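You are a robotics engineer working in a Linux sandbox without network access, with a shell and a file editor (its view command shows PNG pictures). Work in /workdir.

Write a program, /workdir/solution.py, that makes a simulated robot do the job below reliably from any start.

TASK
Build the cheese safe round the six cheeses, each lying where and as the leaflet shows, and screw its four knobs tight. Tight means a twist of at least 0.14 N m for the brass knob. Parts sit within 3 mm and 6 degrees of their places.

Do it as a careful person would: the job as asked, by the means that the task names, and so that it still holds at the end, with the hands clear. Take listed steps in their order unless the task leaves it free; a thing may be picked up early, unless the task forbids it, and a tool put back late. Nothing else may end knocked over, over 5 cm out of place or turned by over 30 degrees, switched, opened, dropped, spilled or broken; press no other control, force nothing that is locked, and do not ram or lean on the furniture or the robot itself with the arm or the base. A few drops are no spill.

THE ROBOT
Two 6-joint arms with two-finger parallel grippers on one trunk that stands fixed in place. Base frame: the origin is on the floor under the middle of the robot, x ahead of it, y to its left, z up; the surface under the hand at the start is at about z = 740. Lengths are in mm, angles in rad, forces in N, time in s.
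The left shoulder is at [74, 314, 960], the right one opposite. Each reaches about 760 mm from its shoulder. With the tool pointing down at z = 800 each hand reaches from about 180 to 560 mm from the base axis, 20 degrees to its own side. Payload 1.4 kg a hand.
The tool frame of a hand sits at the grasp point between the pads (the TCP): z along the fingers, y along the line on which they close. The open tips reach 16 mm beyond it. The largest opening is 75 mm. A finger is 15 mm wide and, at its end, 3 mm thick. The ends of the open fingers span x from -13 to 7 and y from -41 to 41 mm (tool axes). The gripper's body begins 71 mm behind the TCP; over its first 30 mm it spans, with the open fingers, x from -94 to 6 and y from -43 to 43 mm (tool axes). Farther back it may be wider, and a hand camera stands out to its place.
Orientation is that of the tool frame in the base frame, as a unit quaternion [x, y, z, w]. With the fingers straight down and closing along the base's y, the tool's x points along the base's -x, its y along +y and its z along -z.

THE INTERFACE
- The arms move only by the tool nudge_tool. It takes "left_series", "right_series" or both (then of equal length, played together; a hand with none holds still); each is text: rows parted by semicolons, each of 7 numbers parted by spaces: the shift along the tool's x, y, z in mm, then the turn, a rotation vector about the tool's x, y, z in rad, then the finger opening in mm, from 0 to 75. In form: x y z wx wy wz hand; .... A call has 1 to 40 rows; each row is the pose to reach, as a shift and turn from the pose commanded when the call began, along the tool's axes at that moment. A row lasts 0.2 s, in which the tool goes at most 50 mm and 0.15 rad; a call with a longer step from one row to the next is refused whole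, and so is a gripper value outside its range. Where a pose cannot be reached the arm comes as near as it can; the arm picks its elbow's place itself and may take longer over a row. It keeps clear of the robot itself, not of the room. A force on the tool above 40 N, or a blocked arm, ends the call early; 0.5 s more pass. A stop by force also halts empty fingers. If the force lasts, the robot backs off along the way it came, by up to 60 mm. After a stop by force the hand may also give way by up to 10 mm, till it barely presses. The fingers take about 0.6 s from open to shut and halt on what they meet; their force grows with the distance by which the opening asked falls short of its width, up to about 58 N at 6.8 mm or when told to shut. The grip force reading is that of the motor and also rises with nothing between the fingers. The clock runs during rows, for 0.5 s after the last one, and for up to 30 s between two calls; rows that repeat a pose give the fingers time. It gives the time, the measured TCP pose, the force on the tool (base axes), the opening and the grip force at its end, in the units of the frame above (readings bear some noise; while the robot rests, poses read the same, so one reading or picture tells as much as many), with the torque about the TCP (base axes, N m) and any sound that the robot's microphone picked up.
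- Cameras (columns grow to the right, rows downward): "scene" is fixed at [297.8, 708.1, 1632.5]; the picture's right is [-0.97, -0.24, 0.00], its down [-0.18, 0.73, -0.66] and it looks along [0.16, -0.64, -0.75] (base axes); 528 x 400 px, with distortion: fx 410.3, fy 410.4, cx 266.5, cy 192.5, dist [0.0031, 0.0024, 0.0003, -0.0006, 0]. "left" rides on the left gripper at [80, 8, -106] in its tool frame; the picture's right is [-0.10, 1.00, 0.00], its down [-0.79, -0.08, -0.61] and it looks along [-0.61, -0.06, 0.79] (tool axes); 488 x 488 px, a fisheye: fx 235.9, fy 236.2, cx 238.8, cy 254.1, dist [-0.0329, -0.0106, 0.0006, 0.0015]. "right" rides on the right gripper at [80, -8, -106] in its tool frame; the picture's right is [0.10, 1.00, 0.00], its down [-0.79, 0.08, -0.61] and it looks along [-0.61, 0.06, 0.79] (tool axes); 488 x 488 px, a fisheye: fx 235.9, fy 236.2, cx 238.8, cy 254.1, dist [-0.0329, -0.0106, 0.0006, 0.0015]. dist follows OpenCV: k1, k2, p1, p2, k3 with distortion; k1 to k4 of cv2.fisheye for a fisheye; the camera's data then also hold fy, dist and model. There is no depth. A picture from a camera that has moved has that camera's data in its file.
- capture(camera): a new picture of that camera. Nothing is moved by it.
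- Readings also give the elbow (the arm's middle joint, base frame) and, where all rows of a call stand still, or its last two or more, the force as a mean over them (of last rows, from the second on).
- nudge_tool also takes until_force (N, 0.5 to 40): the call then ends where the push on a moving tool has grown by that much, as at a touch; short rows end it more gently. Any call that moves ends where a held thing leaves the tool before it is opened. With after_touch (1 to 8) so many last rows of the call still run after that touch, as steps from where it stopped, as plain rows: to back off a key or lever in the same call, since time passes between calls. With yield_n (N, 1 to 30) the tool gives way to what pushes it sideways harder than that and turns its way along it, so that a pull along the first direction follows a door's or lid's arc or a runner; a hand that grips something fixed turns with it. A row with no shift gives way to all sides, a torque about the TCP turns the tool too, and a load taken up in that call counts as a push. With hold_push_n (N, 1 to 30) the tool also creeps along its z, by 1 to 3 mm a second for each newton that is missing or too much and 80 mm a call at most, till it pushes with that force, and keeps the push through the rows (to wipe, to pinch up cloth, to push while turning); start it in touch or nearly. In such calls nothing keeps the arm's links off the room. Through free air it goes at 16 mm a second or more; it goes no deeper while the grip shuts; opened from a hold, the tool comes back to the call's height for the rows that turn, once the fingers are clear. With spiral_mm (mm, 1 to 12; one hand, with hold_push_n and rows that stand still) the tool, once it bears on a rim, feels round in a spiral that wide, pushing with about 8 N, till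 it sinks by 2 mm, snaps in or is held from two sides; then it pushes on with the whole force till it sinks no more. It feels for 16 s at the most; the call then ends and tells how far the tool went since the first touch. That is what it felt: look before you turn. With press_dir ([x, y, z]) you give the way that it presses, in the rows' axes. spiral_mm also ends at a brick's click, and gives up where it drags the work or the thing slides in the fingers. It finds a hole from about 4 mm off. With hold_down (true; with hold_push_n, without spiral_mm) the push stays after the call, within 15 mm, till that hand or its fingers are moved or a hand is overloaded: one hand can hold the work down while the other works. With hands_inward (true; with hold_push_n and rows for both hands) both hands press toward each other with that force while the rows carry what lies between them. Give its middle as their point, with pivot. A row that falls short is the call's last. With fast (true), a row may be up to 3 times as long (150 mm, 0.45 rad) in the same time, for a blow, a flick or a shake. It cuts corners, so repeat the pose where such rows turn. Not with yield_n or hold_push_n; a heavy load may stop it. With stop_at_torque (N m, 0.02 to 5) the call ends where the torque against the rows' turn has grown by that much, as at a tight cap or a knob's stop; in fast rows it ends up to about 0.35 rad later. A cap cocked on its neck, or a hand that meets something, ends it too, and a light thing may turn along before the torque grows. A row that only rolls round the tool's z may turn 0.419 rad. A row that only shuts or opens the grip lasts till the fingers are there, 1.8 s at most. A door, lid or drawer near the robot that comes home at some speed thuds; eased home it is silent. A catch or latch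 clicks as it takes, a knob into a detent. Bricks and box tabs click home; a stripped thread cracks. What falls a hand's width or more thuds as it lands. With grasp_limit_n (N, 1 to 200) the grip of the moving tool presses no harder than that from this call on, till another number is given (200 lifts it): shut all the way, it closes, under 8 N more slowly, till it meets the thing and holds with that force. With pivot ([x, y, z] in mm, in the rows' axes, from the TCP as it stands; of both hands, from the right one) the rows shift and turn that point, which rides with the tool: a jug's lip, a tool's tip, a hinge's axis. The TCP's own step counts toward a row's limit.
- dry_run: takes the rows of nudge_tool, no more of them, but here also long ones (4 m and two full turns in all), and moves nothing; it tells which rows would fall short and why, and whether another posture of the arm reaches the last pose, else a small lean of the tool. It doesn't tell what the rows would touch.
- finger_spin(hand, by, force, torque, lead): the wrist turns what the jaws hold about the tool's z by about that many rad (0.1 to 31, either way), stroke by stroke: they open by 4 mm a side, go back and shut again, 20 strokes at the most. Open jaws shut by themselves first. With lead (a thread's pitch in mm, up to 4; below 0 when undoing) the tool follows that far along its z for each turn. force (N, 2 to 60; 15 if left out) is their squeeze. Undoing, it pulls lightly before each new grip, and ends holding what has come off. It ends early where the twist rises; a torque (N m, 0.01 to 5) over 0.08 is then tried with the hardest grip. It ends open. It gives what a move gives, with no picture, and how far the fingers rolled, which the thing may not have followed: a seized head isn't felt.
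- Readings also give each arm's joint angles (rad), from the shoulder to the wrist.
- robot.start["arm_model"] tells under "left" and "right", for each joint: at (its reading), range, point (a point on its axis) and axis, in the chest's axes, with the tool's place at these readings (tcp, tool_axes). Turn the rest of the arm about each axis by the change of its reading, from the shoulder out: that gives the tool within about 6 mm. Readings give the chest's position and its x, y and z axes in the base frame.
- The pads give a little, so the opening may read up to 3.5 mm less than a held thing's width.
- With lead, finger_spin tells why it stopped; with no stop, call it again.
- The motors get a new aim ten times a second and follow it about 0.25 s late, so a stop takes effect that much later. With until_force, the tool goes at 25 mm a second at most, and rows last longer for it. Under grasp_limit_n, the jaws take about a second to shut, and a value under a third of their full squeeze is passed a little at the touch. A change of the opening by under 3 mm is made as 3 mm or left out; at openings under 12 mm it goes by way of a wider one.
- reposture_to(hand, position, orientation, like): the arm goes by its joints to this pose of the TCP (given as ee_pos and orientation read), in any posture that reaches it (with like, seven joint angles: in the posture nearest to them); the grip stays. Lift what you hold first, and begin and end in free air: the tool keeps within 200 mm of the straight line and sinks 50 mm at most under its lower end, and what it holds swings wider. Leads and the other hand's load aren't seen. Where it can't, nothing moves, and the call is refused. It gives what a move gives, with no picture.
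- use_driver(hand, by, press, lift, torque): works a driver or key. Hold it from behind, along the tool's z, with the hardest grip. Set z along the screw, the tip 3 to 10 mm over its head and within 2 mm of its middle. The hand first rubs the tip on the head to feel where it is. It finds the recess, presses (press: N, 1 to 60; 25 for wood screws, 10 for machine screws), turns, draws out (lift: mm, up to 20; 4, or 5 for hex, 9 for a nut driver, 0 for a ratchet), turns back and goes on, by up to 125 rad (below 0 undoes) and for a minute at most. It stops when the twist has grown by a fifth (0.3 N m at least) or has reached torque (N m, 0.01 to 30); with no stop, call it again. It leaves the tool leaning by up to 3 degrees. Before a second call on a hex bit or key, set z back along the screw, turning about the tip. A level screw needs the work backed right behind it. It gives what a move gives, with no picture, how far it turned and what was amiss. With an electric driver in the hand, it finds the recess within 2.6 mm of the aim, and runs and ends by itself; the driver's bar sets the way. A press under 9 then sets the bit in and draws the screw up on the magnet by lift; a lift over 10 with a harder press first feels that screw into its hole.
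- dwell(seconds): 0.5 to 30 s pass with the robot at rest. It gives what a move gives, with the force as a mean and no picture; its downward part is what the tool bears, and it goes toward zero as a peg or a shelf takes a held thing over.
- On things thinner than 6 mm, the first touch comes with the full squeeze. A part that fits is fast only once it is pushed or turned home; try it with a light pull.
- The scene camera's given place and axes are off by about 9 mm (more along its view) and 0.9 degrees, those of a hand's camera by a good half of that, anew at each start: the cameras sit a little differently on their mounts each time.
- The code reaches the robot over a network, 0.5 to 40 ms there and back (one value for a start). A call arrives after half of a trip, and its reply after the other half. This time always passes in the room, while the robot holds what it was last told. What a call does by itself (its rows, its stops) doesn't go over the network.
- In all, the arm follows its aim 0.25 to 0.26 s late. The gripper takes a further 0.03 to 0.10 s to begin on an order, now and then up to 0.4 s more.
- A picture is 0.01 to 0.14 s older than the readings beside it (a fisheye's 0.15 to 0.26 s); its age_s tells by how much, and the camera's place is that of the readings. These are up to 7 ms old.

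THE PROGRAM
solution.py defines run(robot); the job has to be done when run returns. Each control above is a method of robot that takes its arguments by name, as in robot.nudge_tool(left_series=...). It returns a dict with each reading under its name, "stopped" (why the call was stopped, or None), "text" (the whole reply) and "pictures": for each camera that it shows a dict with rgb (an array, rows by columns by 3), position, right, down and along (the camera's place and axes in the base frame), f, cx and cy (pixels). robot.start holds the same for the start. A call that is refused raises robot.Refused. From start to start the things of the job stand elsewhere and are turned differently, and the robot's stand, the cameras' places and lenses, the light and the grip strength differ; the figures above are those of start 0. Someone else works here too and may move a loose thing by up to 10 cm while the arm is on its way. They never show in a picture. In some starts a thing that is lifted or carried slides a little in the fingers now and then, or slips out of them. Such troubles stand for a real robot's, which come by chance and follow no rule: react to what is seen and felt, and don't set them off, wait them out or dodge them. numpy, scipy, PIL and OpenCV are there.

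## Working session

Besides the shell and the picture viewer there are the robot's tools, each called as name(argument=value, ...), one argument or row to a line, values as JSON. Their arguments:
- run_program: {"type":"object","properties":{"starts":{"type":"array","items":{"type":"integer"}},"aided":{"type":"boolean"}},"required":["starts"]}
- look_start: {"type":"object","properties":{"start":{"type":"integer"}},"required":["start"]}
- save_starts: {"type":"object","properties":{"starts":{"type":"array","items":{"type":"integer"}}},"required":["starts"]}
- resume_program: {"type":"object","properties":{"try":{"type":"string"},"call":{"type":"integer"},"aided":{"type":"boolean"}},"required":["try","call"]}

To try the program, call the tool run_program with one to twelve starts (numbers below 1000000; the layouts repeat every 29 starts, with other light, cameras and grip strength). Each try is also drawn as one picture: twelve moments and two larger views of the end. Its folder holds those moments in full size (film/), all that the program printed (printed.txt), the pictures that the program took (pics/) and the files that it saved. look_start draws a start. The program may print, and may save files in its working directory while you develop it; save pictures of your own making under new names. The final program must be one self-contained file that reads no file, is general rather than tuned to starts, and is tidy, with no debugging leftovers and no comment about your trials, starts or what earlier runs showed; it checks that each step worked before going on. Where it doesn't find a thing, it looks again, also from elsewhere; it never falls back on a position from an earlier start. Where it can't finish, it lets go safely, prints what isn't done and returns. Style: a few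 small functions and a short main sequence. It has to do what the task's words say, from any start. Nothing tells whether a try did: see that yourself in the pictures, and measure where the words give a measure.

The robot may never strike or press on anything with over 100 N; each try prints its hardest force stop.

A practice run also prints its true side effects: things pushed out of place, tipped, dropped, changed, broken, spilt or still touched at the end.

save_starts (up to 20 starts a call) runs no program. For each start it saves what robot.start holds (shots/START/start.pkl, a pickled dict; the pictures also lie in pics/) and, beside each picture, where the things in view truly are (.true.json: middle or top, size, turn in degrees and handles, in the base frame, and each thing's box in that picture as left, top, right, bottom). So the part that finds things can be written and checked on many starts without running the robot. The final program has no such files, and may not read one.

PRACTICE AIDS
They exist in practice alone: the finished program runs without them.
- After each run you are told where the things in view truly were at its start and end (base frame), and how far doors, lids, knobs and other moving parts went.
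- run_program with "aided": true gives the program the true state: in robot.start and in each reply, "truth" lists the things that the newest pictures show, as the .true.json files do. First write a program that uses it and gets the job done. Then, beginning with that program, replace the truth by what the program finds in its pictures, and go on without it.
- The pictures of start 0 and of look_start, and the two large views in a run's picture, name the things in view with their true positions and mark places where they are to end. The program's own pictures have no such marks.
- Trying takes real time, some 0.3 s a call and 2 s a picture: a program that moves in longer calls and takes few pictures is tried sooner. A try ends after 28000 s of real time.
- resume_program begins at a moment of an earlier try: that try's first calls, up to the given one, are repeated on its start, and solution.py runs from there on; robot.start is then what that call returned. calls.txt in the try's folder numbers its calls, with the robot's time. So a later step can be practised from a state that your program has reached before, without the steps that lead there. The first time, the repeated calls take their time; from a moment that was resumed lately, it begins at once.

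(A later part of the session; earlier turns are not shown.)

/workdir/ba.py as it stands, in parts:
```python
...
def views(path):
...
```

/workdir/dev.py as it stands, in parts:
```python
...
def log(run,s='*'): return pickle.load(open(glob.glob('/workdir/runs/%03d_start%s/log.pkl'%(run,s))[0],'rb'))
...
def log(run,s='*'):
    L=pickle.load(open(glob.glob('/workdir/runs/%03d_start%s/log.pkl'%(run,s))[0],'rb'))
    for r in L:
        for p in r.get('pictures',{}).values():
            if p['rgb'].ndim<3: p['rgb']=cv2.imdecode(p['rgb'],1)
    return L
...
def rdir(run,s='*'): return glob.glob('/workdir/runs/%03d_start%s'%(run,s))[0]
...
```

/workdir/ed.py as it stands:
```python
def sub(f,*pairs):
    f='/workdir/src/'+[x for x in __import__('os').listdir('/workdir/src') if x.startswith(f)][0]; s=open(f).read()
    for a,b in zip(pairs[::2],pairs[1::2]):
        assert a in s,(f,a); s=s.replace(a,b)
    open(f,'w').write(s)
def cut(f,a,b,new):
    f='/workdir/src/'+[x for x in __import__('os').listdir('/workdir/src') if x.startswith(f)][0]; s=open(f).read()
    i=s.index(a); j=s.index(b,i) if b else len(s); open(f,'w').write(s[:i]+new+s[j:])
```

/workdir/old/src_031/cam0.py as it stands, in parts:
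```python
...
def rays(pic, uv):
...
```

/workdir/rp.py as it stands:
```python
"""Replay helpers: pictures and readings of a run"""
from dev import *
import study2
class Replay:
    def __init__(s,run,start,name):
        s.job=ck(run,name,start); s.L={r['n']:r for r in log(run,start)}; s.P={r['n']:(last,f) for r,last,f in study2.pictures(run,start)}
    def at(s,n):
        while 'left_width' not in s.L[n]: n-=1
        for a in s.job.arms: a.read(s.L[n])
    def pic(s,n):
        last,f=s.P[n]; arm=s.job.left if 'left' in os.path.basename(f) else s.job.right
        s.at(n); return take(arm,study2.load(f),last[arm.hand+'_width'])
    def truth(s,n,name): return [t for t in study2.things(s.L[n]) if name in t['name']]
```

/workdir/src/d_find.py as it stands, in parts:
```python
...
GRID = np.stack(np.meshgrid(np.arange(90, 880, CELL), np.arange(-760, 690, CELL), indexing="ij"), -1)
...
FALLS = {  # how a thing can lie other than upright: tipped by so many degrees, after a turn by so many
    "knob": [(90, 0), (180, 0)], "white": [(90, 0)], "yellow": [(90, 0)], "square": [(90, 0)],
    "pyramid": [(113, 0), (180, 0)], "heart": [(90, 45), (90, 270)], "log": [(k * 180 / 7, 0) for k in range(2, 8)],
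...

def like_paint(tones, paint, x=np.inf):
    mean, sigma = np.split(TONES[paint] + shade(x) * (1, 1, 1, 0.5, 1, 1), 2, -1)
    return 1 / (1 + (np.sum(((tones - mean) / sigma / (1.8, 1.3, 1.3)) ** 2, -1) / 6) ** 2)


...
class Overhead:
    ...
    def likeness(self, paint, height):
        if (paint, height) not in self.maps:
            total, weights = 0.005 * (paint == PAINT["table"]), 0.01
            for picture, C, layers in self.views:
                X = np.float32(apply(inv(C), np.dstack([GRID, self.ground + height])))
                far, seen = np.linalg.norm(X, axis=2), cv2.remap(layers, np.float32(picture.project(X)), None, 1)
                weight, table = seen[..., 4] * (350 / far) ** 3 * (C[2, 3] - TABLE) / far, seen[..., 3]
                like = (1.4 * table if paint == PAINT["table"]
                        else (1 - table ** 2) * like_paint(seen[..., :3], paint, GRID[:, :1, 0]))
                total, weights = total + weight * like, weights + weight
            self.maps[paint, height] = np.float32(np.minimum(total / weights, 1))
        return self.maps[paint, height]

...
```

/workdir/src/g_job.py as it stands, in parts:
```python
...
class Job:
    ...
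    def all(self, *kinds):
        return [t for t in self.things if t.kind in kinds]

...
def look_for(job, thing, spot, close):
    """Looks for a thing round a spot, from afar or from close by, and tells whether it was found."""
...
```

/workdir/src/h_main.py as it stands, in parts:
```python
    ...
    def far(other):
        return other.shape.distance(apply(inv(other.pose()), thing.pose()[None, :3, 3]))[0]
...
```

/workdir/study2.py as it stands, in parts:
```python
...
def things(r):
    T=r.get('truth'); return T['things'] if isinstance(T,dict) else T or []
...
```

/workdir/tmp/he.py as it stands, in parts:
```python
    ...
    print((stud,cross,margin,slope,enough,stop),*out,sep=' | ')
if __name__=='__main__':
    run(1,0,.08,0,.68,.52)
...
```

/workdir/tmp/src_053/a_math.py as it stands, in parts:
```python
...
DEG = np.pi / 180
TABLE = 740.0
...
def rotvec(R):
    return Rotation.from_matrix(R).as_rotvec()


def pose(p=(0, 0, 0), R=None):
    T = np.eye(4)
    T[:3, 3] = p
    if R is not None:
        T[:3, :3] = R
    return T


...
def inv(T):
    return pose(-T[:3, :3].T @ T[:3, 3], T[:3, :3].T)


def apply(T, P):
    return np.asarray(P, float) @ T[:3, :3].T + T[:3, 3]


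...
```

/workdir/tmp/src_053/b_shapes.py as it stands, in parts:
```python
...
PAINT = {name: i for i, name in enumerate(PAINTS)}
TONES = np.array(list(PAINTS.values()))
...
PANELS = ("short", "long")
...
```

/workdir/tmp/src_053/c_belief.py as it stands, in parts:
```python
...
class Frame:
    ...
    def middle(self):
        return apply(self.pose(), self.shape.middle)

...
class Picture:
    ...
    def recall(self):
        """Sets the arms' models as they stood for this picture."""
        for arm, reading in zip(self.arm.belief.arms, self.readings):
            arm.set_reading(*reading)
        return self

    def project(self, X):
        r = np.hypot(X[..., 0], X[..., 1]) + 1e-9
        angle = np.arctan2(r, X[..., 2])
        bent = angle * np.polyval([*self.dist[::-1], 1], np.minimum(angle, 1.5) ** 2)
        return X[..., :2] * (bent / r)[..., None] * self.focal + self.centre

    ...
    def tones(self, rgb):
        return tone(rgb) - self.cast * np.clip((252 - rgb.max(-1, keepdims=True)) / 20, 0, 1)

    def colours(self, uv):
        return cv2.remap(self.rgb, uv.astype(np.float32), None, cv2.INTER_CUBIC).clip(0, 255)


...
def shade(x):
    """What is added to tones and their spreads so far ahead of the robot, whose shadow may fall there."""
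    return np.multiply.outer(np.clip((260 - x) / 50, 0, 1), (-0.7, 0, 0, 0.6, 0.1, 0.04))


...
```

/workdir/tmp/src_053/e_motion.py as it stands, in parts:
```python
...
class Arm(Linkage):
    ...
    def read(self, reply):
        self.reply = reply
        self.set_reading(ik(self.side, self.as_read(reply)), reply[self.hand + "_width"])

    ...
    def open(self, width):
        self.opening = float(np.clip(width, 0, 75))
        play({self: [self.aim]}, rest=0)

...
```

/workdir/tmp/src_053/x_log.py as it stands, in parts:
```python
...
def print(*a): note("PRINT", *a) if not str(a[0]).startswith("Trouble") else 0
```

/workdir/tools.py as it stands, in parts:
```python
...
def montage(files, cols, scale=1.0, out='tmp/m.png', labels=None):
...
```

```bash
cd /workdir && export OMP_NUM_THREADS=1 && grep "offers" runs/054_start165/notes.txt | tail -4 | sed 's/np.float64//g; s/array//g; s/  */ /g' | cut -c1-330; grep "offers" runs/054_start159/notes.txt | grep "^\[ 8[5-8]" | sed 's/np.float64//g; s/array//g; s/  */ /g' | cut -c1-330; grep -n "def things" -A8 study2.py; cat tmp/kn.py; sed -n 110,148p src/f_plan.py
```

```text
[ 845 1429] offers [('knob', (0.65), ([355., 85., 740.]), 0, 0), ('knob', (0.66), ([365., 85., 751.]), 90, 34), ('knob', (0.61), ([353., 74., 751.]), 90, 95), ('knob', (0.58), ([358., 94., 751.]), 90, -116), ('knob', (0.54), ([345., 86., 751.]), 90, 5)]
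[ 851 1456] offers [('knob', (0.52), ([354., 83., 743.]), 7, 2), ('knob', (0.54), ([348., 76., 751.]), 90, -130), ('knob', (0.47), ([354., 84., 740.]), 0, 6), ('knob', (0.53), ([346., 89., 751.]), 90, -46), ('knob', (0.52), ([361., 92., 751.]), 90, -121)]
[ 879 1511] offers [('knob', (0.57), ([581., 65., 740.]), 0, 3), ('knob', (0.59), ([590., 56., 751.]), 90, 122), ('knob', (0.58), ([590., 59., 751.]), 90, -29), ('knob', (0.58), ([573., 64., 751.]), 90, -152), ('knob', (0.46), ([318., 51., 740.]), 0, 0)]
[ 886 1546] offers [('knob', (0.74), ([593., 70., 751.]), 90, -146), ('knob', (0.63), ([590., 54., 751.]), 90, 3), ('knob', (0.6), ([575., 59., 751.]), 90, 22), ('knob', (0.52), ([582., 66., 740.]), 0, 1), ('knob', (0.53), ([581., 68., 742.]), 6, 2)]
[ 854 1505] offers [('knob', (0.45), ([486., -97., 751.]), 90, 77), ('knob', (0.36), ([455., 162., 771.]), 90, 168), ('knob', (0.36), ([509., 178., 771.]), 90, 100), ('knob', (0.34), ([512., 193., 771.]), 90, -140), ('knob', (0.31), ([506., 177., 760.]), 0, 4)]
[ 861 1539] offers [('knob', (0.39), ([483., 122., 897.]), 2, -54), ('knob', (0.41), ([471., 123., 758.]), 35, -50), ('knob', (0.3), ([488., -94., 740.]), 0, 4), ('knob', (0.34), ([472., 128., 740.]), 0, -53), ('knob', (0.32), ([491., 124., 740.]), 0, -53)]
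[ 866 1554] offers [('knob', (0.3), ([363., 624., 751.]), 90, -82), ('knob', (0.24), ([437., 40., 891.]), 1, 89), ('knob', (0.25), ([283., 595., 740.]), 0, -1), ('knob', (0.27), ([285., 599., 762.]), 180, -180), ('knob', (0.27), ([454., 198., 782.]), 180, -179)]
[ 870 1565] offers [('knob', (0.34), ([479., 123., 898.]), 2, -53), ('knob', (0.32), ([ 374., -102., 907.]), 180, -180), ('knob', (0.24), ([434., 42., 890.]), 5, 87), ('knob', (0.28), ([482., -97., 751.]), 90, 62), ('knob', (0.24), ([485., -86., 740.]), 0, -1)]
[ 874 1574] offers [('knob', (0.28), ([486., 174., 760.]), 0, -4), ('knob', (0.24), ([489., 196., 760.]), 0, -1), ('knob', (0.28), ([509., 270., 782.]), 180, -177), ('knob', (0.22), ([509., 270., 760.]), 0, -1), ('knob', (0.25), ([498., 191., 782.]), 180, -179)]
[ 879 1588] offers [('knob', (0.45), ([ 488., -102., 751.]), 90, 79), ('knob', (0.45), ([ 488., -102., 751.]), 90, 99), ('knob', (0.36), ([487., -91., 740.]), 0, 5), ('knob', (0.37), ([489., -80., 751.]), 90, 85), ('knob', (0.43), ([487., 129., 760.]), 43, -45)]
[ 885 1605] offers [('knob', (0.46), ([482., 124., 896.]), 5, -53), ('knob', (0.3), ([487., -95., 740.]), 0, -1), ('knob', (0.34), ([466., 128., 740.]), 0, -52), ('knob', (0.36), ([469., 130., 762.]), 10, -53), ('knob', (0.31), ([491., 124., 740.]), 0, -53)]
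13:def things(r):
14-    T=r.get('truth'); return T['things'] if isinstance(T,dict) else T or []
15-def measure(run,s,upto=330):
16-    """true camera pose for each picture, from the base's true pose"""
17-    out=[]; job=ck(run,'survey',s); b=job.belief; mean,cov=b.mean.copy(),b.cov.copy()
18-    for t in job.things[1:]: t.known=False
19-    for r,last,f in pictures(run,s):
20-        tb=[t for t in things(r) if 'base' in t['name']]
21-        if not tb or r['n']>upto: continue
import sys; sys.path.insert(0,'/workdir')
from rp import *
run,s,*ns=map(int,sys.argv[1:])
ims=[]
for n in ns:
    j,rows=pickle.load(open(rdir(run,s)+'/snaps/%04d.pkl'%n,'rb')); im=(255*(cv2.imdecode(j,1)/255.)**.7).astype(np.uint8)
    uv=[r[1] for r in rows if r[0]=='knob'][0]; c=((uv.min(0)+uv.max(0))/2).astype(int)-(0,10); r=45; size=400; k=size/(2*r)
    im=cv2.resize(im[c[1]-r:c[1]+r,c[0]-r:c[0]+r],(size,size),interpolation=cv2.INTER_CUBIC)
    for kind,uv,w in rows:
        for p,ww in zip(uv,w): cv2.circle(im,tuple((((p-c+r+.5)*k-.5)*16).astype(int)),22,(0,255,0) if ww>.5 else (0,0,255),-1,cv2.LINE_AA,4)
    ims.append(im[::-1,::-1].copy())
montage(ims,3,labels=ns)
PINCHES = {  # where a fallen thing can be pinched: a point, the line on which the fingers close, and the width
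    "knob": across(12, 22, 12), "white": across(17, 46, 12), "yellow": across(13, 46, 12), "square": across(12, 46),
    "pyramid": across(9, 46), "log": across(13, 32, 15, EY), "roof": across(24, 23, 12),
    "heart": [((0, 8, 12), EX, 50), ((5, 3, 12), unit(EY + EX), 44), ((-5, 3, 12), unit(EY - EX), 44)],
    "post": across(55, 26) + across(75, 26) + across(95, 26), "shelf": [((0, 0, SHELF_TOP - 8), EY, 49)]}


def rescue_grasps(thing):
    """Grasps from above on a thing that has fallen."""
    up, shape = thing.pose()[2, :3], thing.shape
    for (point, line, width), flip, tilt in itertools.product(PINCHES[thing.kind], (1, -1), range(-35, 56, 5)):
        y, z = flip * line, unit(line * (line @ up) - up)
        tool = pose(point, np.column_stack([np.cross(y, z), y, z]) @ rot(-tilt * DEG * EY)) @ pose(-10 * EZ)
        free = SHAPES["palm"].distance(apply(inv(tool), shape.cloud)).min() > 5
        if free and abs(line @ up) < 0.92:
            lever = np.linalg.norm(point - shape.middle)
            yield tool, tool, width, ((tilt - 10) / 40) ** 2 + 6 * (line @ up) ** 2 + lever / 40


def grasps_for(thing):
    if thing.parent and thing.kind in PANELS:  # one that tips in its slot is met by upright fingers
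        grasps, bar = GRASPS[thing.kind], pose((PANEL_HEIGHT - 12) * EZ)
        return grasps._replace(pick=bar @ pose(R=rot(-thing.pose()[2, 1] * EX)) @ inv(bar) @ grasps.pick)
    if thing.parent or thing.tilt() < UPRIGHT:
        return GRASPS[thing.kind]
    if thing.kind in PANELS:
        grasps, up = EDGE_GRASPS[thing.kind], thing.pose()[2, :3]
        pointing = grasps.pick[:, :3, 2]
        scoops = (abs(up[1]) > 0.6 * np.abs(pointing[:, 1])) & (pointing[:, 1] * up[1] < 0)
        return grasps.only((pointing @ up < -0.15) & ((grasps.width == 8) | scoops))
    rows = list(rescue_grasps(thing))
    if not rows:
        raise Hopeless("the %s lies so that it can't be taken" % thing.kind)
    return Grasps(thing.kind, *map(np.array, zip(*rows)))


# ---------------------------------------------------------------- room to move

MARGINS = (1, 2, 4, 7, 12, 20)
```

```bash
cd /workdir && export OMP_NUM_THREADS=1 && cat > tmp/zoom.py <<'EOF'
"""zoom.py run start ck x y z half n0 n1: crops of raw pictures round a point"""
import sys; sys.path.insert(0,'/workdir')
from rp import *
run,s,name=int(sys.argv[1]),sys.argv[2],sys.argv[3]; R=Replay(run,s,name); ims=[];labs=[]
for spec in sys.argv[4:]:
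    x,y,z,half,a,b=map(float,spec.split(','))
    for n in sorted(R.P):
        if a<=n<=b:
            p=R.pic(n); X=apply(inv(p.arm.camera.pose()),np.array([x,y,z])); uv=p.project(X); r=int(np.clip(half*236/np.linalg.norm(X),15,243))
            im=np.pad((255*(p.raw[...,::-1]/255.)**.7).astype(np.uint8),((300,300),(300,300),(0,0))); c=np.clip(uv,0,488).astype(int)+300
            ims.append(cv2.resize(im[c[1]-r:c[1]+r,c[0]-r:c[0]+r],(280,280),interpolation=cv2.INTER_CUBIC)[::-1,::-1].copy()); labs.append(n)
montage(ims,5,labels=labs)
EOF
python tmp/zoom.py 54 165 failed 354,84,751,40,841,853 587,66,751,50,875,886
```

```text
(no output)
```

View /workdir/tmp/m.png

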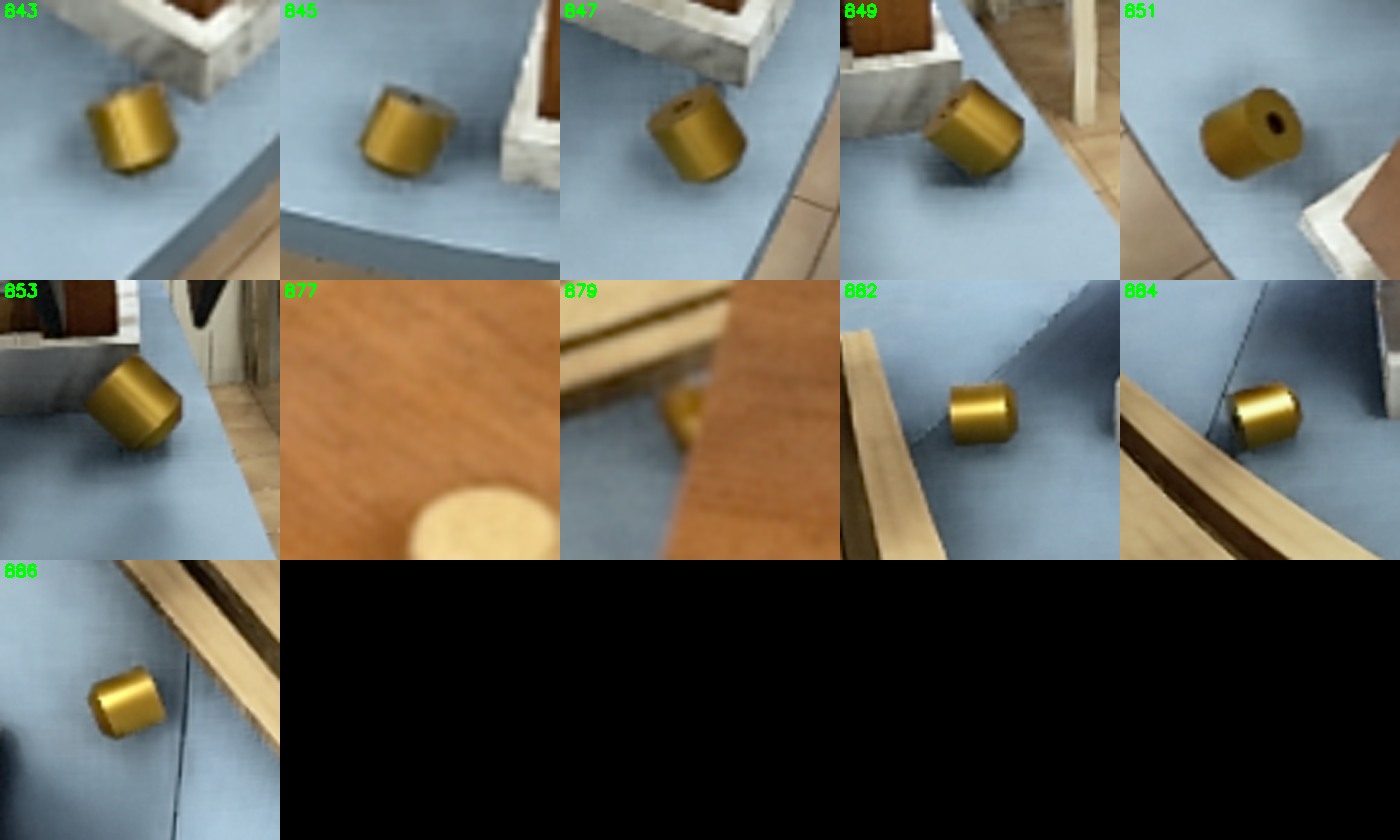

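```bash
cd /workdir && export OMP_NUM_THREADS=1 && python tmp/zoom.py 54 159 failed 478,124,751,60,851,885; grep -n '"knob"' src/b_shapes.py | cut -c1-220
```

```text
189:    "shelf": shelf_shape(), "roof": roof_shape(), "knob": knob_shape(),
196:SMALL = CHEESES + ("knob",)
```

View /workdir/tmp/m.png

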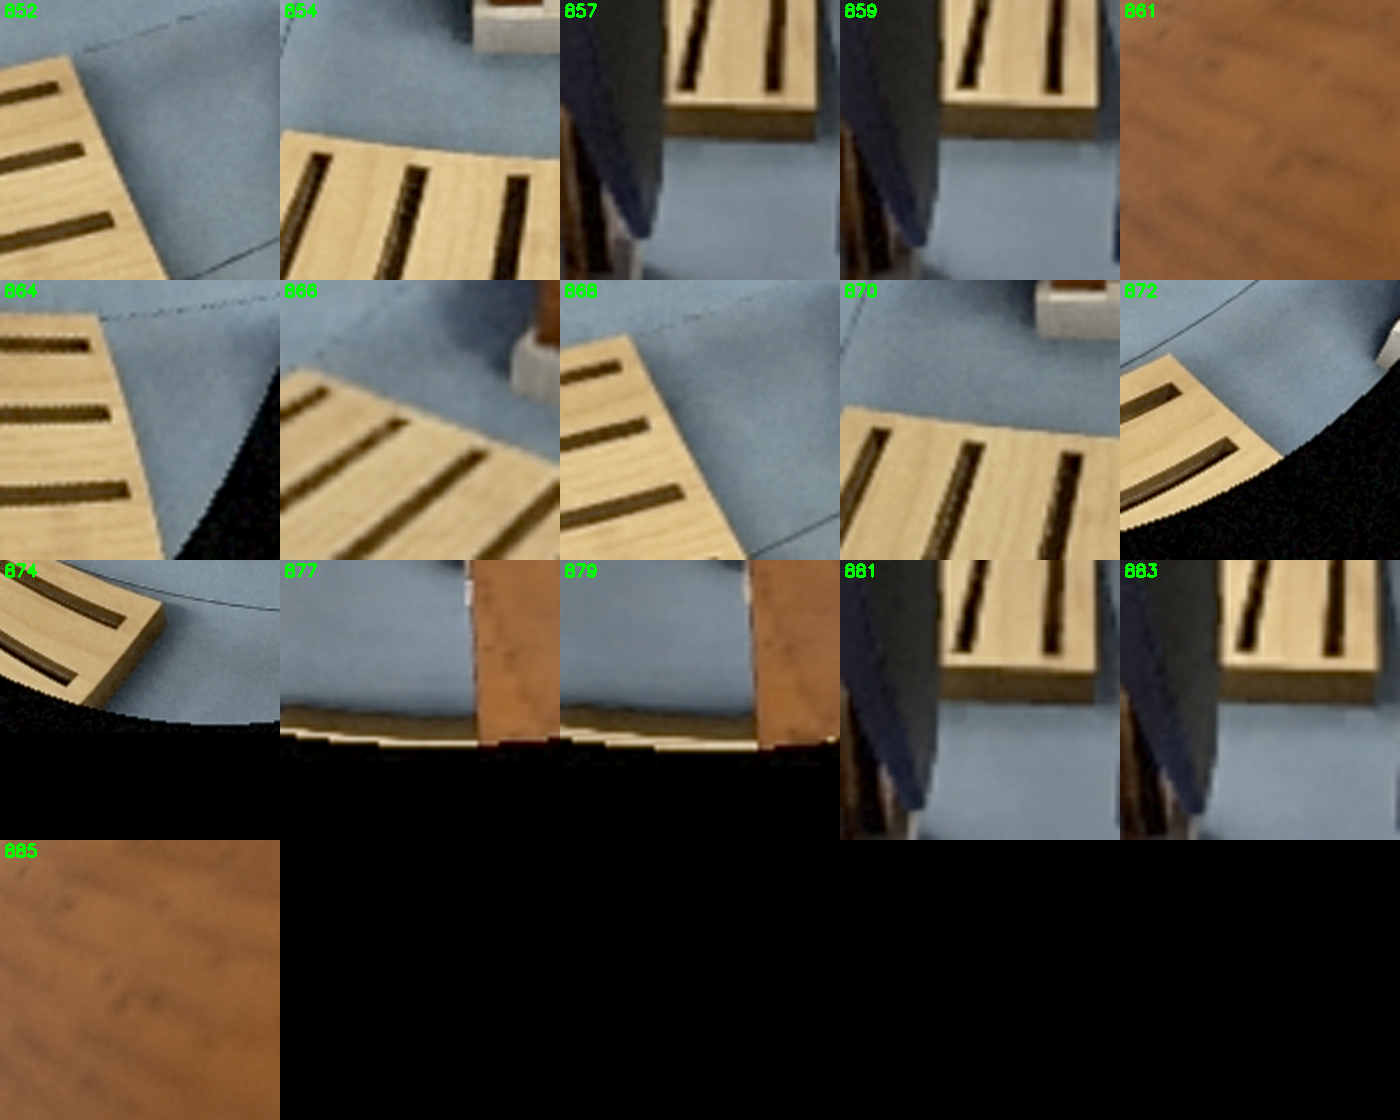

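```bash
cd /workdir && export OMP_NUM_THREADS=1 && python tmp/zoom.py 54 159 failed 488,-92,751,50,851,861 488,-92,751,50,876,885; grep -n 'def knob_shape' -A8 src/b_shapes.py | cut -c1-220; python - <<'EOF'
import sys; sys.path.insert(0,'/workdir')
from dev import *
import study2
for r in log(54,159)[-140:]:
    T=[(t['centre'],t['tilt']) for t in study2.things(r) if 'knob' in t['name']]
    if T: print(r['n'],T)
EOF
```

```text
140:def knob_shape():
141-    return Shape([drum("brass", 11, 22, 0.5), Solid("hole", (0.1, disc(3.3, n=10)), at=pose(R=DOWN))], 3)
142-
143-
144-def square_shape():
145-    face, side = rounded(20, 3.5), rounded(23, 6.5)
146-    return Shape([Solid("orange", (0, face), (3, side), (21.3, side), (24.3, face))], 3)
147-
148-
```

View /workdir/tmp/m.png

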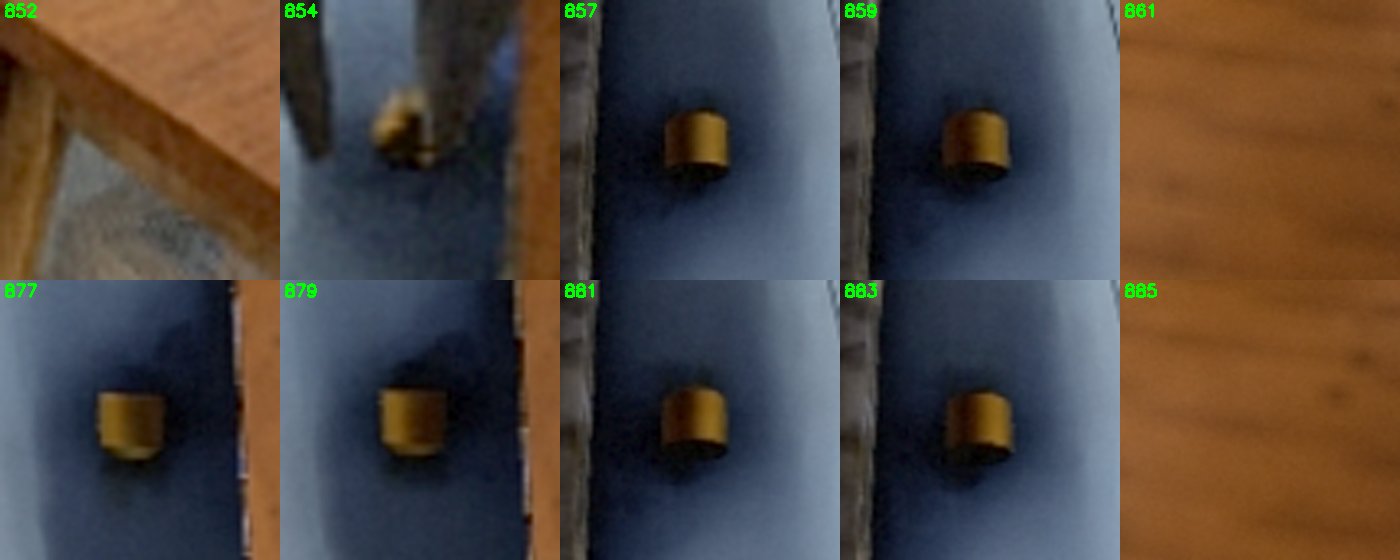

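```bash
cd /workdir && sed -n 160,357p src/c_belief.py; grep -n "^def drum" -A6 src/b_shapes.py
```

```text
    def rides_on(self, frame):
        return self is frame


def link_balls(points, axes):
    """Centres and radii of balls that cover an arm from its shoulder to its wrist."""
    upper, fore = np.linspace(points[1], points[2], 6), np.linspace(points[2], points[3], 7)
    return np.vstack([upper, fore, points[4], points[4] + 45 * unit(np.cross(points[4] - points[3], axes[3]))]), 45.0


def tone(rgb):
    """Log brightness, log red over blue, and greenness."""
    r, g, b = np.moveaxis(np.log(rgb + 10), -1, 0)
    return np.stack([np.log(rgb.mean(-1) + 10), r - b, g - (r + b) / 2], -1)


class Picture:
    """A fisheye picture, with the readings of both arms at its time."""

    def __init__(self, data, arm):
        self.arm, self.readings = arm, [(a.q, a.width) for a in arm.belief.arms]
        self.focal, self.centre = np.array([data["f"], data["fy"]]), np.array([data["cx"] + 1.3, data["cy"] + 0.3])
        self.dist, self.raw = data["dist"], data["rgb"]
        self.rgb = cv2.GaussianBlur(self.raw.astype(np.float32), (0, 0), 0.6)
        tones = tone(self.rgb[20:230:3, 60:430:3]).reshape(-1, 3)
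        arm.tints.append(np.percentile(tones[tones[:, 0] >= np.median(tones[:, 0]), 1], 20))
        self.cast = np.array([0, np.median(arm.tints) + 0.29, 0])

    def recall(self):
        """Sets the arms' models as they stood for this picture."""
        for arm, reading in zip(self.arm.belief.arms, self.readings):
            arm.set_reading(*reading)
        return self

    def project(self, X):
        r = np.hypot(X[..., 0], X[..., 1]) + 1e-9
        angle = np.arctan2(r, X[..., 2])
        bent = angle * np.polyval([*self.dist[::-1], 1], np.minimum(angle, 1.5) ** 2)
        return X[..., :2] * (bent / r)[..., None] * self.focal + self.centre

    def shows(self, uv):
        return np.linalg.norm(uv - 243.5, axis=-1) < 233

    def tones(self, rgb):
        return tone(rgb) - self.cast * np.clip((252 - rgb.max(-1, keepdims=True)) / 20, 0, 1)

    def colours(self, uv):
        return cv2.remap(self.rgb, uv.astype(np.float32), None, cv2.INTER_CUBIC).clip(0, 255)


def cast_rays(picture, rays, owner=None, solid=None):
    """Distance, paint and upward share of the normal of what each ray meets first, its own solid aside."""
    belief, eye = picture.arm.belief, picture.arm.camera.pose()[:3, 3]
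    depth = np.where(rays[:, 2] < -0.05, (TABLE - eye[2]) / np.minimum(rays[:, 2], -0.05), 1e4)
    on_table = belief.table[cells(eye + depth[:, None] * rays)]
    paint, upward = np.where(on_table, PAINT["table"], PAINT["vague"]), np.ones(len(rays))
    for body in belief.bodies():
        T = body.pose()
        origin, local = apply(inv(T), eye), rays @ T[:3, :3]
        for k, s in enumerate(body.shape.solids):
            to_centre = s.centre - origin
            near = np.maximum(local @ to_centre, 0) ** 2 > to_centre @ to_centre - s.radius ** 2
            near = np.flatnonzero(near if owner is None else near & ((owner != id(body)) | (solid != k)))
            if len(near):
                t, normal = s.hit(origin, local[near])
                first = (t < depth[near]) & (t > 30 * (body.kind == "palm"))  # the camera looks out of its housing
                near = near[first]
                depth[near], paint[near], upward[near] = t[first], s.paint, normal[first] @ T[2, :3]
    for arm in belief.arms:
        if arm is not picture.arm:
            centres, radius = link_balls(*arm.links()[:2])
            t = rays @ (centres - eye).T
            t = np.where((t > 0) & (np.sum((centres - eye) ** 2, 1) - t ** 2 < radius ** 2), t, np.inf).min(1)
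            paint[t < depth] = PAINT["vague"]
            depth = np.minimum(depth, t)
    return depth, paint, upward


def shade(x):
    """What is added to tones and their spreads so far ahead of the robot, whose shadow may fall there."""
    return np.multiply.outer(np.clip((260 - x) / 50, 0, 1), (-0.7, 0, 0, 0.6, 0.1, 0.04))


def expected(paint, upward, P):
    tones = TONES[paint] + shade(P[:, 0]) * ((P[:, 2] < TABLE + 80) & (paint != PAINT["black"]))[:, None]
    tones[:, 0] -= np.where(paint == PAINT["black"], 0, 0.7 * (1 - np.clip(upward, 0, 1)))
    return tones


def distinct(sides):
    """Whether the tones on the two sides of each edge differ enough to be sure that it shows."""
    return np.linalg.norm((sides[:, 0, :3] - sides[:, 1, :3]) / (0.3, 0.3, 0.15), axis=1) > 1


def visible_edges(picture, bodies, faint=False):
    """For each body, the edge points in view and the tones expected on their left and right."""
    C, rows = picture.arm.camera.pose(), []
    for body in bodies:
        T, s = body.pose(), body.shape
        to_eye = apply(inv(T), C[:3, 3]) - s.points
        far = np.linalg.norm(to_eye, axis=1)
        left, right = np.sum(s.left * to_eye, 1) / far, np.sum(s.right * to_eye, 1) / far
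        use = (np.maximum(left, right) > 0) & (s.crease | (np.minimum(left, right) < 0)) & (far < 750)
        use &= picture.shows(picture.project(apply(inv(C) @ T, s.points))) & (s.paint != PAINT["vague"])
        i = np.flatnonzero(use)
        rows.append((i, np.full(len(i), id(body)), s.solid[i], s.paint[i], s.points[i, 2], -unit(to_eye[i]) @ T[:3, :3].T,
                     far[i], np.column_stack([left[i], right[i]]), np.stack([s.left[i], s.right[i]], 1) @ T[2, :3]))
    index, owner, solid, paint, height, rays, far, facing, upward = map(np.concatenate, zip(*rows))
    depth, behind, behind_up = cast_rays(picture, rays, owner, solid)
    sides = np.stack([expected(np.where(faces, paint, behind), np.where(faces, up, behind_up), C[:3, 3] + (rays.T * far).T)
                      for faces, up in zip(facing.T > 0, upward.T)], 1)
    shadowed = (owner == id(picture.arm.held)) & (height > POST_HEIGHT - 1)  # the hand darkens the top of a post
    sides[shadowed[:, None] & (facing > 0)] += (-0.7, 0, 0, 0.6, 0.3, 0.06)
    sliver = (facing.min(1) > 0) & (facing.min(1) < 0.12)
    seen = (depth > far - 2.0) & (distinct(sides) | faint) & ~sliver
    seen &= (behind != PAINT["vague"]) | (depth > far + 10) | (facing.min(1) > 0)
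    return {b: (index[m], sides[m]) for b in bodies for m in [seen & (owner == id(b))] if m.sum() >= 6}


def edges_in_view(picture, bodies):
    return sum(len(index) for index, _ in visible_edges(picture, bodies).values())


def edge_geometry(picture, body, index):
    """Where edge points fall in the picture, the edges' normals there, and how they shift with a twist of the body."""
    C, T = picture.arm.camera.pose(), body.pose()
    X = apply(T, body.shape.points[index])
    seen = apply(inv(C), X)
    uv = picture.project(seen)
    slope = (picture.project(seen[:, None] + 0.01 * C[:3, :3]) - uv[:, None]) / 0.01
    along = unit(np.einsum("ni,nij->nj", body.shape.along[index] @ T[:3, :3].T, slope))
    normal = along[:, ::-1] * (-1, 1)
    g = np.einsum("nij,nj->ni", slope, normal)
    return uv, normal, np.hstack([g, np.cross(X, g)])


def search_edges(picture, uv, normal, sides, sigma):
    """The likeliest edge on each normal: its offset in pixels and the belief in it."""
    reach = int(2.5 * sigma.max()) + 2
    steps = np.arange(-2 * reach - 4, 2 * reach + 5) / 2
    profile = picture.colours(uv[:, None] + steps[:, None] * normal[:, None])
    tones, steps = picture.tones(profile), steps[4:-4]
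    rise = np.linalg.norm(profile[:, 2:] - profile[:, :-2], axis=2)
    before, here, after = rise[:, 2:-4], rise[:, 3:-3], rise[:, 4:-2]
    offset = steps + 0.25 * np.clip((after - before) / np.maximum(2 * here - before - after, 1e-6), -1, 1)
    offset -= 0.2 * np.tanh(2 * (tones[:, :-8, 0] - tones[:, 8:, 0]))
    strength = (here / (profile[:, 4:-4].mean(2) + 25) / 0.1) ** 2
    misfit = sum(np.minimum((((t - sides[:, k, None, :3]) / sides[:, k, None, 3:]) ** 2).sum(2), 9)
                 for k, t in enumerate((tones[:, :-8], tones[:, 8:])))
    chance = ((here > before) & (here >= after)) * strength / (1 + strength) * np.exp(-misfit / 4)
    chance *= np.exp(-0.5 * (offset / sigma[:, None]) ** 2)
    best = np.arange(len(uv)), chance.argmax(1)
    return offset[best], chance[best] / (chance.sum(1) + 0.04)


def fit(picture, bodies, rounds=7, widest=12.0, jolt=0.0):
    """Fits the bodies' edges to the picture, updates the belief, and tells how well each body matched (0 to 1)."""
    belief, camera = picture.arm.belief, picture.arm.camera
    prior, scores, cov = belief.mean, {}, belief.cov
    belief.mean = prior + jolt
    for n in range(rounds):
        if n in (0, rounds // 2, rounds - 2):
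            edges = visible_edges(picture, bodies, n == rounds - 2)
        H, pull, eye = np.zeros_like(cov), np.zeros_like(prior), camera.jacobian()
        for body, (index, sides) in edges.items():
            uv, normal, J = edge_geometry(picture, body, index)
            A = body.jacobian() - eye
            doubt = np.sqrt(np.maximum(np.sum(J @ (A @ belief.cov @ A.T) * J, 1), 0))
            sigma = np.hypot(0.7, np.minimum(doubt, widest) * max(0, 1 - n / (rounds - 2.0)) ** 2)
            offset, weight = search_edges(picture, uv, normal, sides, sigma)
            telling = distinct(sides) * (1 + 4 * normal[:, 1] ** 2 * (body is picture.arm.held))  # these show a slide
            scores[body] = weight @ telling / max(telling.sum(), 1), distinct(sides).sum()
            weight *= min(1, 25 / (weight.sum() + 1e-6)) / (0.6 * sigma) ** 2
            H += A.T @ (J.T * weight) @ J @ A
            pull += A.T @ (J.T @ (weight * offset))
        cov = np.linalg.solve(np.eye(len(H)) + belief.cov @ H, belief.cov)
        belief.mean = prior + cov @ (pull + H @ (belief.mean - prior))
    belief.cov = (cov + cov.T) / 2
    return scores


def overall(scores):
    return sum(match * n for match, n in scores) / (sum(n for _, n in scores) + 3)


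def best_fit(picture, bodies, tries, enough=0.7):
    """Fits from several starting points, drawn from the belief, till one matches well."""
    belief, rng, results = picture.arm.belief, np.random.default_rng(0), []
    mean, cov = belief.mean, belief.cov
    while len(results) < tries and not (results and results[-1][0] > enough):
        belief.mean, belief.cov = mean, cov
        jolt = rng.multivariate_normal(0 * mean, cov, check_valid="ignore") if results else 0.0
        scores = fit(picture, bodies, 12, 8 if results else 12, jolt)
        results.append((overall(scores.values()), belief.mean, belief.cov))
    match, belief.mean, belief.cov = max(results, key=lambda result: result[0])
    return match


136:def drum(paint, r, height, foot=3.0):
137-    return Solid(paint, (0, disc(r - foot)), (foot, disc(r)), (height - 4, disc(r)), (height, disc(r - 4)))
138-
139-
140-def knob_shape():
141-    return Shape([drum("brass", 11, 22, 0.5), Solid("hole", (0.1, disc(3.3, n=10)), at=pose(R=DOWN))], 3)
142-
```

```bash
cd /workdir && export OMP_NUM_THREADS=1 && sed -n 8,48p src/c_belief.py && cat > tmp/lk.py <<'EOF'
"""lk.py run start call kind x y close: repeat the find of a look_for"""
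import sys; sys.path.insert(0,'/workdir')
from rp import *
import dev
out=[]
dev.note=lambda *a: out.append(' '.join(str(x) for x in a).replace('np.float64','').replace('array',''))
dev.snap=dev.checkpoint=lambda *a:0
dev.brief=lambda T:np.append(T[:3, 3], rotvec(T[:3, :3]) / DEG).round(1)
def redo(run,s,n):
    N=open(rdir(run,s)+'/notes.txt').read().split('\n')
    l=[x for x in N if x.startswith('[%4d'%n) and 'SEARCH' in x][0]; kind=l[13:].split('[')[0][7:].strip(); spot=np.array(l[13:].split('[')[1].split(']')[0].split(),float); close='close' in l
    R=Replay(run,s,'look%d'%n); job=R.job
    cand=[t for t in job.all(kind) if not t.known] or sorted(job.all(kind),key=lambda t:np.linalg.norm(t.middle()-spot))
    thing=sorted(job.all(kind),key=lambda t:np.linalg.norm(t.middle()-spot)+1e4*(not t.known))[0] if close else cand[0]
    cnt=5 if close and kind=='log' else 2+(close or kind in PANELS)
    ns=[m for m in sorted(R.P) if m<=n][-cnt:]; pics=[R.pic(m) for m in ns]
    dev.view=lambda *a:(p.recall() for p in pics)
    out.clear(); t=time.process_time()
    try: look_for(job,thing,spot,close)
    except Trouble as e: out.append('TROUBLE %s'%e)
    return R,thing,pics,time.process_time()-t
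if __name__=='__main__':
    for n in sys.argv[3:]:
        R,thing,pics,t=redo(int(sys.argv[1]),sys.argv[2],int(n)); print(n,round(t),' '.join(out[0].split())[:300]); print('   ',out[-1])
        if thing.known and 0:
          for p in pics: print([np.round(p.tones(p.colours(p.recall().project(apply(inv(p.arm.camera.pose()),thing.middle()+d))[None,None]))[0,0],2) for d in ((0,0,0),(-8,0,0),(8,0,0),(-18,0,0),(18,0,0))])
EOF
sed -i 's/and 0:/and os.environ.get("V"):/' tmp/lk.py; V=1 python tmp/lk.py 54 159 861 879
```

```text
def lying(shift, turn):
    return spread(shift, shift, 0.25, 0.15, 0.15, turn)


class Belief:
    """The mean and covariance of all small unknown errors: of the arms, the cameras and the things."""

    def __init__(self):
        self.mean, self.cov = np.zeros(0), np.zeros((0, 0))
        self.things, self.arms, self.table = [], [], np.all(np.abs(GRID - (470, -50)) < (340, 600), 2)

    def add(self, sigma):
        index = slice(len(self.mean), len(self.mean) + len(sigma))
        self.mean, self.cov = np.pad(self.mean, (0, len(sigma))), np.pad(self.cov, (0, len(sigma)))
        self.loosen(index, sigma)
        return index

    def loosen(self, index, sigma):
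        self.cov = self.cov.copy()
        self.cov[index, index] += np.diag(np.square(sigma))

    def reset(self, index, sigma):
        self.mean[index] = self.cov[index] = self.cov[:, index] = 0
        self.loosen(index, sigma)

    def learn(self, slope, surprise, sigma):
        """Takes in one measurement that grows with the unknowns by `slope`."""
        gain = self.cov @ slope / (slope @ self.cov @ slope + sigma ** 2)
        self.mean, self.cov = self.mean + gain * surprise, self.cov - np.outer(gain, slope @ self.cov)

    def bodies(self):
        known = [t for t in self.things if t.known and getattr(t.parent, "known", True)]
        return known + [part for arm in self.arms for part in arm.parts]


class Frame:
    """An uncertain pose that rides on a parent frame (None: the room)."""

    def __init__(self, belief, kind=None):
        self.belief, self.kind, self.shape, self.index = belief, kind, SHAPES.get(kind), belief.add(np.zeros(6))
        self.parent, self.pivot, self.rest, self.known = None, np.eye(4), np.eye(4), False
861 4 offers [('knob', (0.39), ([482., 120., 897.]), 3, -53), ('knob', (0.44), ([472., 123., 759.]), 35, -51), ('knob', (0.3), ([488., -94., 740.]), 0, 5), ('knob', (0.35), ([472., 128., 740.]), 0, -53), ('knob', (0.31), ([481., 127., 740.]), 0, -54)]
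    SEARCH knob [488. -87. 751.] close
879 3 offers [('knob', (0.45), ([ 488., -102., 751.]), 90, 79), ('knob', (0.44), ([ 488., -102., 751.]), 90, 99), ('knob', (0.36), ([487., -91., 740.]), 0, 5), ('knob', (0.37), ([489., -80., 751.]), 90, 85), ('knob', (0.33), ([478., -91., 751.]), 90, 14)]
    SEARCH knob [ 460. -100.  740.]  [ 487.8 -102.3  751.   -65.7   71.4   65.8] 89.89020070492164
[array([3.41, 1.3 , 0.22]), array([ 3.2 ,  0.85, -0.01]), array([4.15, 1.63, 0.43]), array([ 2.6 , -0.27, -0.09]), array([ 3.38, -0.71, -0.03])]
[array([3.25, 1.45, 0.11]), array([ 2.87,  0.82, -0.09]), array([4.15, 1.58, 0.39]), array([ 2.6 , -0.23, -0.15]), array([ 3.34, -0.67, -0.03])]
```

```bash
cd /workdir && export OMP_NUM_THREADS=1 && cat > tmp/e1.py <<'EOF'
import sys; sys.path.insert(0,'/workdir')
from ed import *
cut('c_','def shade(x):','    tones[:, 0] -= np.where(paint','''def shade(belief, P):
    """What is added to the tones and their spreads at some points, where the robot's or the safe's shadow may fall."""
    dim = np.clip((260 - P[..., 0]) / 50, 0, 1) * (P[..., 2] < TABLE + 80)
    for roof in (t for t in belief.things if t.kind == "roof" and isinstance(t.parent, Frame)):
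        beside = (np.linalg.norm((P - roof.middle())[..., :2], axis=-1) < 220) & (P[..., 2] < TABLE + 25)
        dim = np.maximum(dim, 1.4 * beside)
    return np.multiply.outer(dim, (-0.7, 0, 0, 0.6, 0.1, 0.04))


def expected(paint, upward, shadow):
    tones = TONES[paint] + shadow * (paint != PAINT["black"])[:, None]
''')
sub('c_','''    sides = np.stack([expected(np.where(faces, paint, behind), np.where(faces, up, behind_up), C[:3, 3] + (rays.T * far).T)
''','''    shadow = shade(picture.arm.belief, C[:3, 3] + rays * far[:, None])
    sides = np.stack([expected(np.where(faces, paint, behind), np.where(faces, up, behind_up), shadow)
''')
sub('d_','''def like_paint(tones, paint, x=np.inf):
    mean, sigma = np.split(TONES[paint] + shade(x) * (1, 1, 1, 0.5, 1, 1), 2, -1)''','''def like_paint(tones, paint, shadow=np.zeros(6)):
    mean, sigma = np.split(TONES[paint] + shadow * (1, 1, 1, 0.5, 1, 1), 2, -1)''',
'''            for picture, C, layers in self.views:
                X = np.float32(apply(inv(C), np.dstack([GRID, self.ground + height])))
''','''            P = np.dstack([GRID, self.ground + height])
            shadow = shade(self.views[0][0].arm.belief, P)
            for picture, C, layers in self.views:
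                X = np.float32(apply(inv(C), P))
''','''                like = (1.4 * table if paint == PAINT["table"]
                        else (1 - table ** 2) * like_paint(seen[..., :3], paint, GRID[:, :1, 0]))''','''                like = (1.4 * table if paint == PAINT["table"]
                        else (1 - table ** 2) * like_paint(seen[..., :3], paint, shadow))''',
'"knob": [(90, 0), (180, 0)]','"knob": [(90, 0), (135, 0), (180, 0)]')
EOF
python tmp/e1.py; python tmp/lk.py 54 159 854 861 879 885; python tmp/lk.py 54 165 845 851 879 886
```

```text
854 4 offers [('knob', (0.7), ([490., -92., 740.]), 0, 0), ('knob', (0.68), ([482., -80., 761.]), 135, 160), ('knob', (0.49), ([490., -77., 740.]), 0, 0), ('knob', (0.49), ([493., -88., 751.]), 90, -61), ('knob', (0.49), ([487., -74., 761.]), 135, 123)]
    SEARCH knob [480. 124. 740.]  [490.  -92.4 740.1  -0.   -0.   -0.1] 0.017067658658955563
861 5 offers [('knob', (0.62), ([488., -94., 740.]), 0, 7), ('knob', (0.58), ([478., -92., 751.]), 90, -175), ('knob', (0.56), ([ 487., -106., 751.]), 90, 84), ('knob', (0.55), ([488., -95., 762.]), 180, -169), ('knob', (0.51), ([489., -85., 751.]), 90, -148)]
    SEARCH knob [488. -87. 751.] close [487.8 -93.8 740.   -0.   -0.    6.5] 0.042734104954552196
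879 4 offers [('knob', (0.75), ([ 489., -102., 751.]), 90, 91), ('knob', (0.68), ([490., -80., 751.]), 90, 82), ('knob', (0.64), ([488., -91., 740.]), 0, -1), ('knob', (0.66), ([478., -91., 751.]), 90, 6), ('knob', (0.65), ([500., -93., 751.]), 90, -6)]
    SEARCH knob [ 460. -100.  740.]  [ 488.6 -102.3  751.   -66.9   70.7   67. ] 89.89517642328711
885 5 offers [('knob', (0.61), ([487., -95., 740.]), 0, -5), ('knob', (0.63), ([480., -91., 751.]), 90, -177), ('knob', (0.57), ([ 488., -106., 751.]), 90, 106), ('knob', (0.58), ([ 488., -104., 749.]), 90, 177), ('knob', (0.56), ([488., -97., 762.]), 180, 173)]
    SEARCH knob [489. -91. 751.] close [487.2 -95.4 740.   -0.   -0.   -4.6] 0.042756732004353606
845 4 offers [('knob', (0.75), ([360., 83., 761.]), 135, -19), ('knob', (0.75), ([360., 82., 761.]), 135, -27), ('knob', (0.65), ([356., 85., 740.]), 0, 2), ('knob', (0.69), ([364., 84., 751.]), 90, -6), ('knob', (0.64), ([352., 73., 751.]), 90, 92)]
    SEARCH knob [387.  99. 740.]  [ 360.5   83.1  760.6 -157.6   26.7   65.4] 134.92977439825736
851 5 offers [('knob', (0.82), ([360., 82., 761.]), 135, -23), ('knob', (0.81), ([360., 83., 761.]), 135, -22), ('knob', (0.6), ([347., 82., 761.]), 135, -167), ('knob', (0.58), ([348., 76., 751.]), 90, -129), ('knob', (0.55), ([353., 81., 740.]), 8, 3)]
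    SEARCH knob [355.  85. 751.] close [ 359.7   82.5  760.7 -155.4   31.9   64.4] 134.9841623806496
879 3 offers [('knob', (0.64), ([581., 65., 740.]), 0, 3), ('knob', (0.67), ([573., 64., 751.]), 90, -157), ('knob', (0.66), ([590., 59., 751.]), 90, -37), ('knob', (0.61), ([576., 62., 761.]), 135, -136), ('knob', (0.58), ([580., 57., 761.]), 135, -87)]
    SEARCH knob [520.  35. 896.]  [580.5  65.1 740.1   0.   -0.    2.5] 0.0329638782212118
886 5 offers [('knob', (0.81), ([594., 70., 751.]), 90, -146), ('knob', (0.71), ([575., 58., 751.]), 90, 31), ('knob', (0.7), ([590., 55., 751.]), 90, 48), ('knob', (0.64), ([582., 69., 742.]), 8, -2), ('knob', (0.61), ([584., 64., 740.]), 0, -10)]
    SEARCH knob [581.  65. 751.] close [ 593.7   70.   751.1  111.8   27.5 -111.9] 89.9073062268441
```

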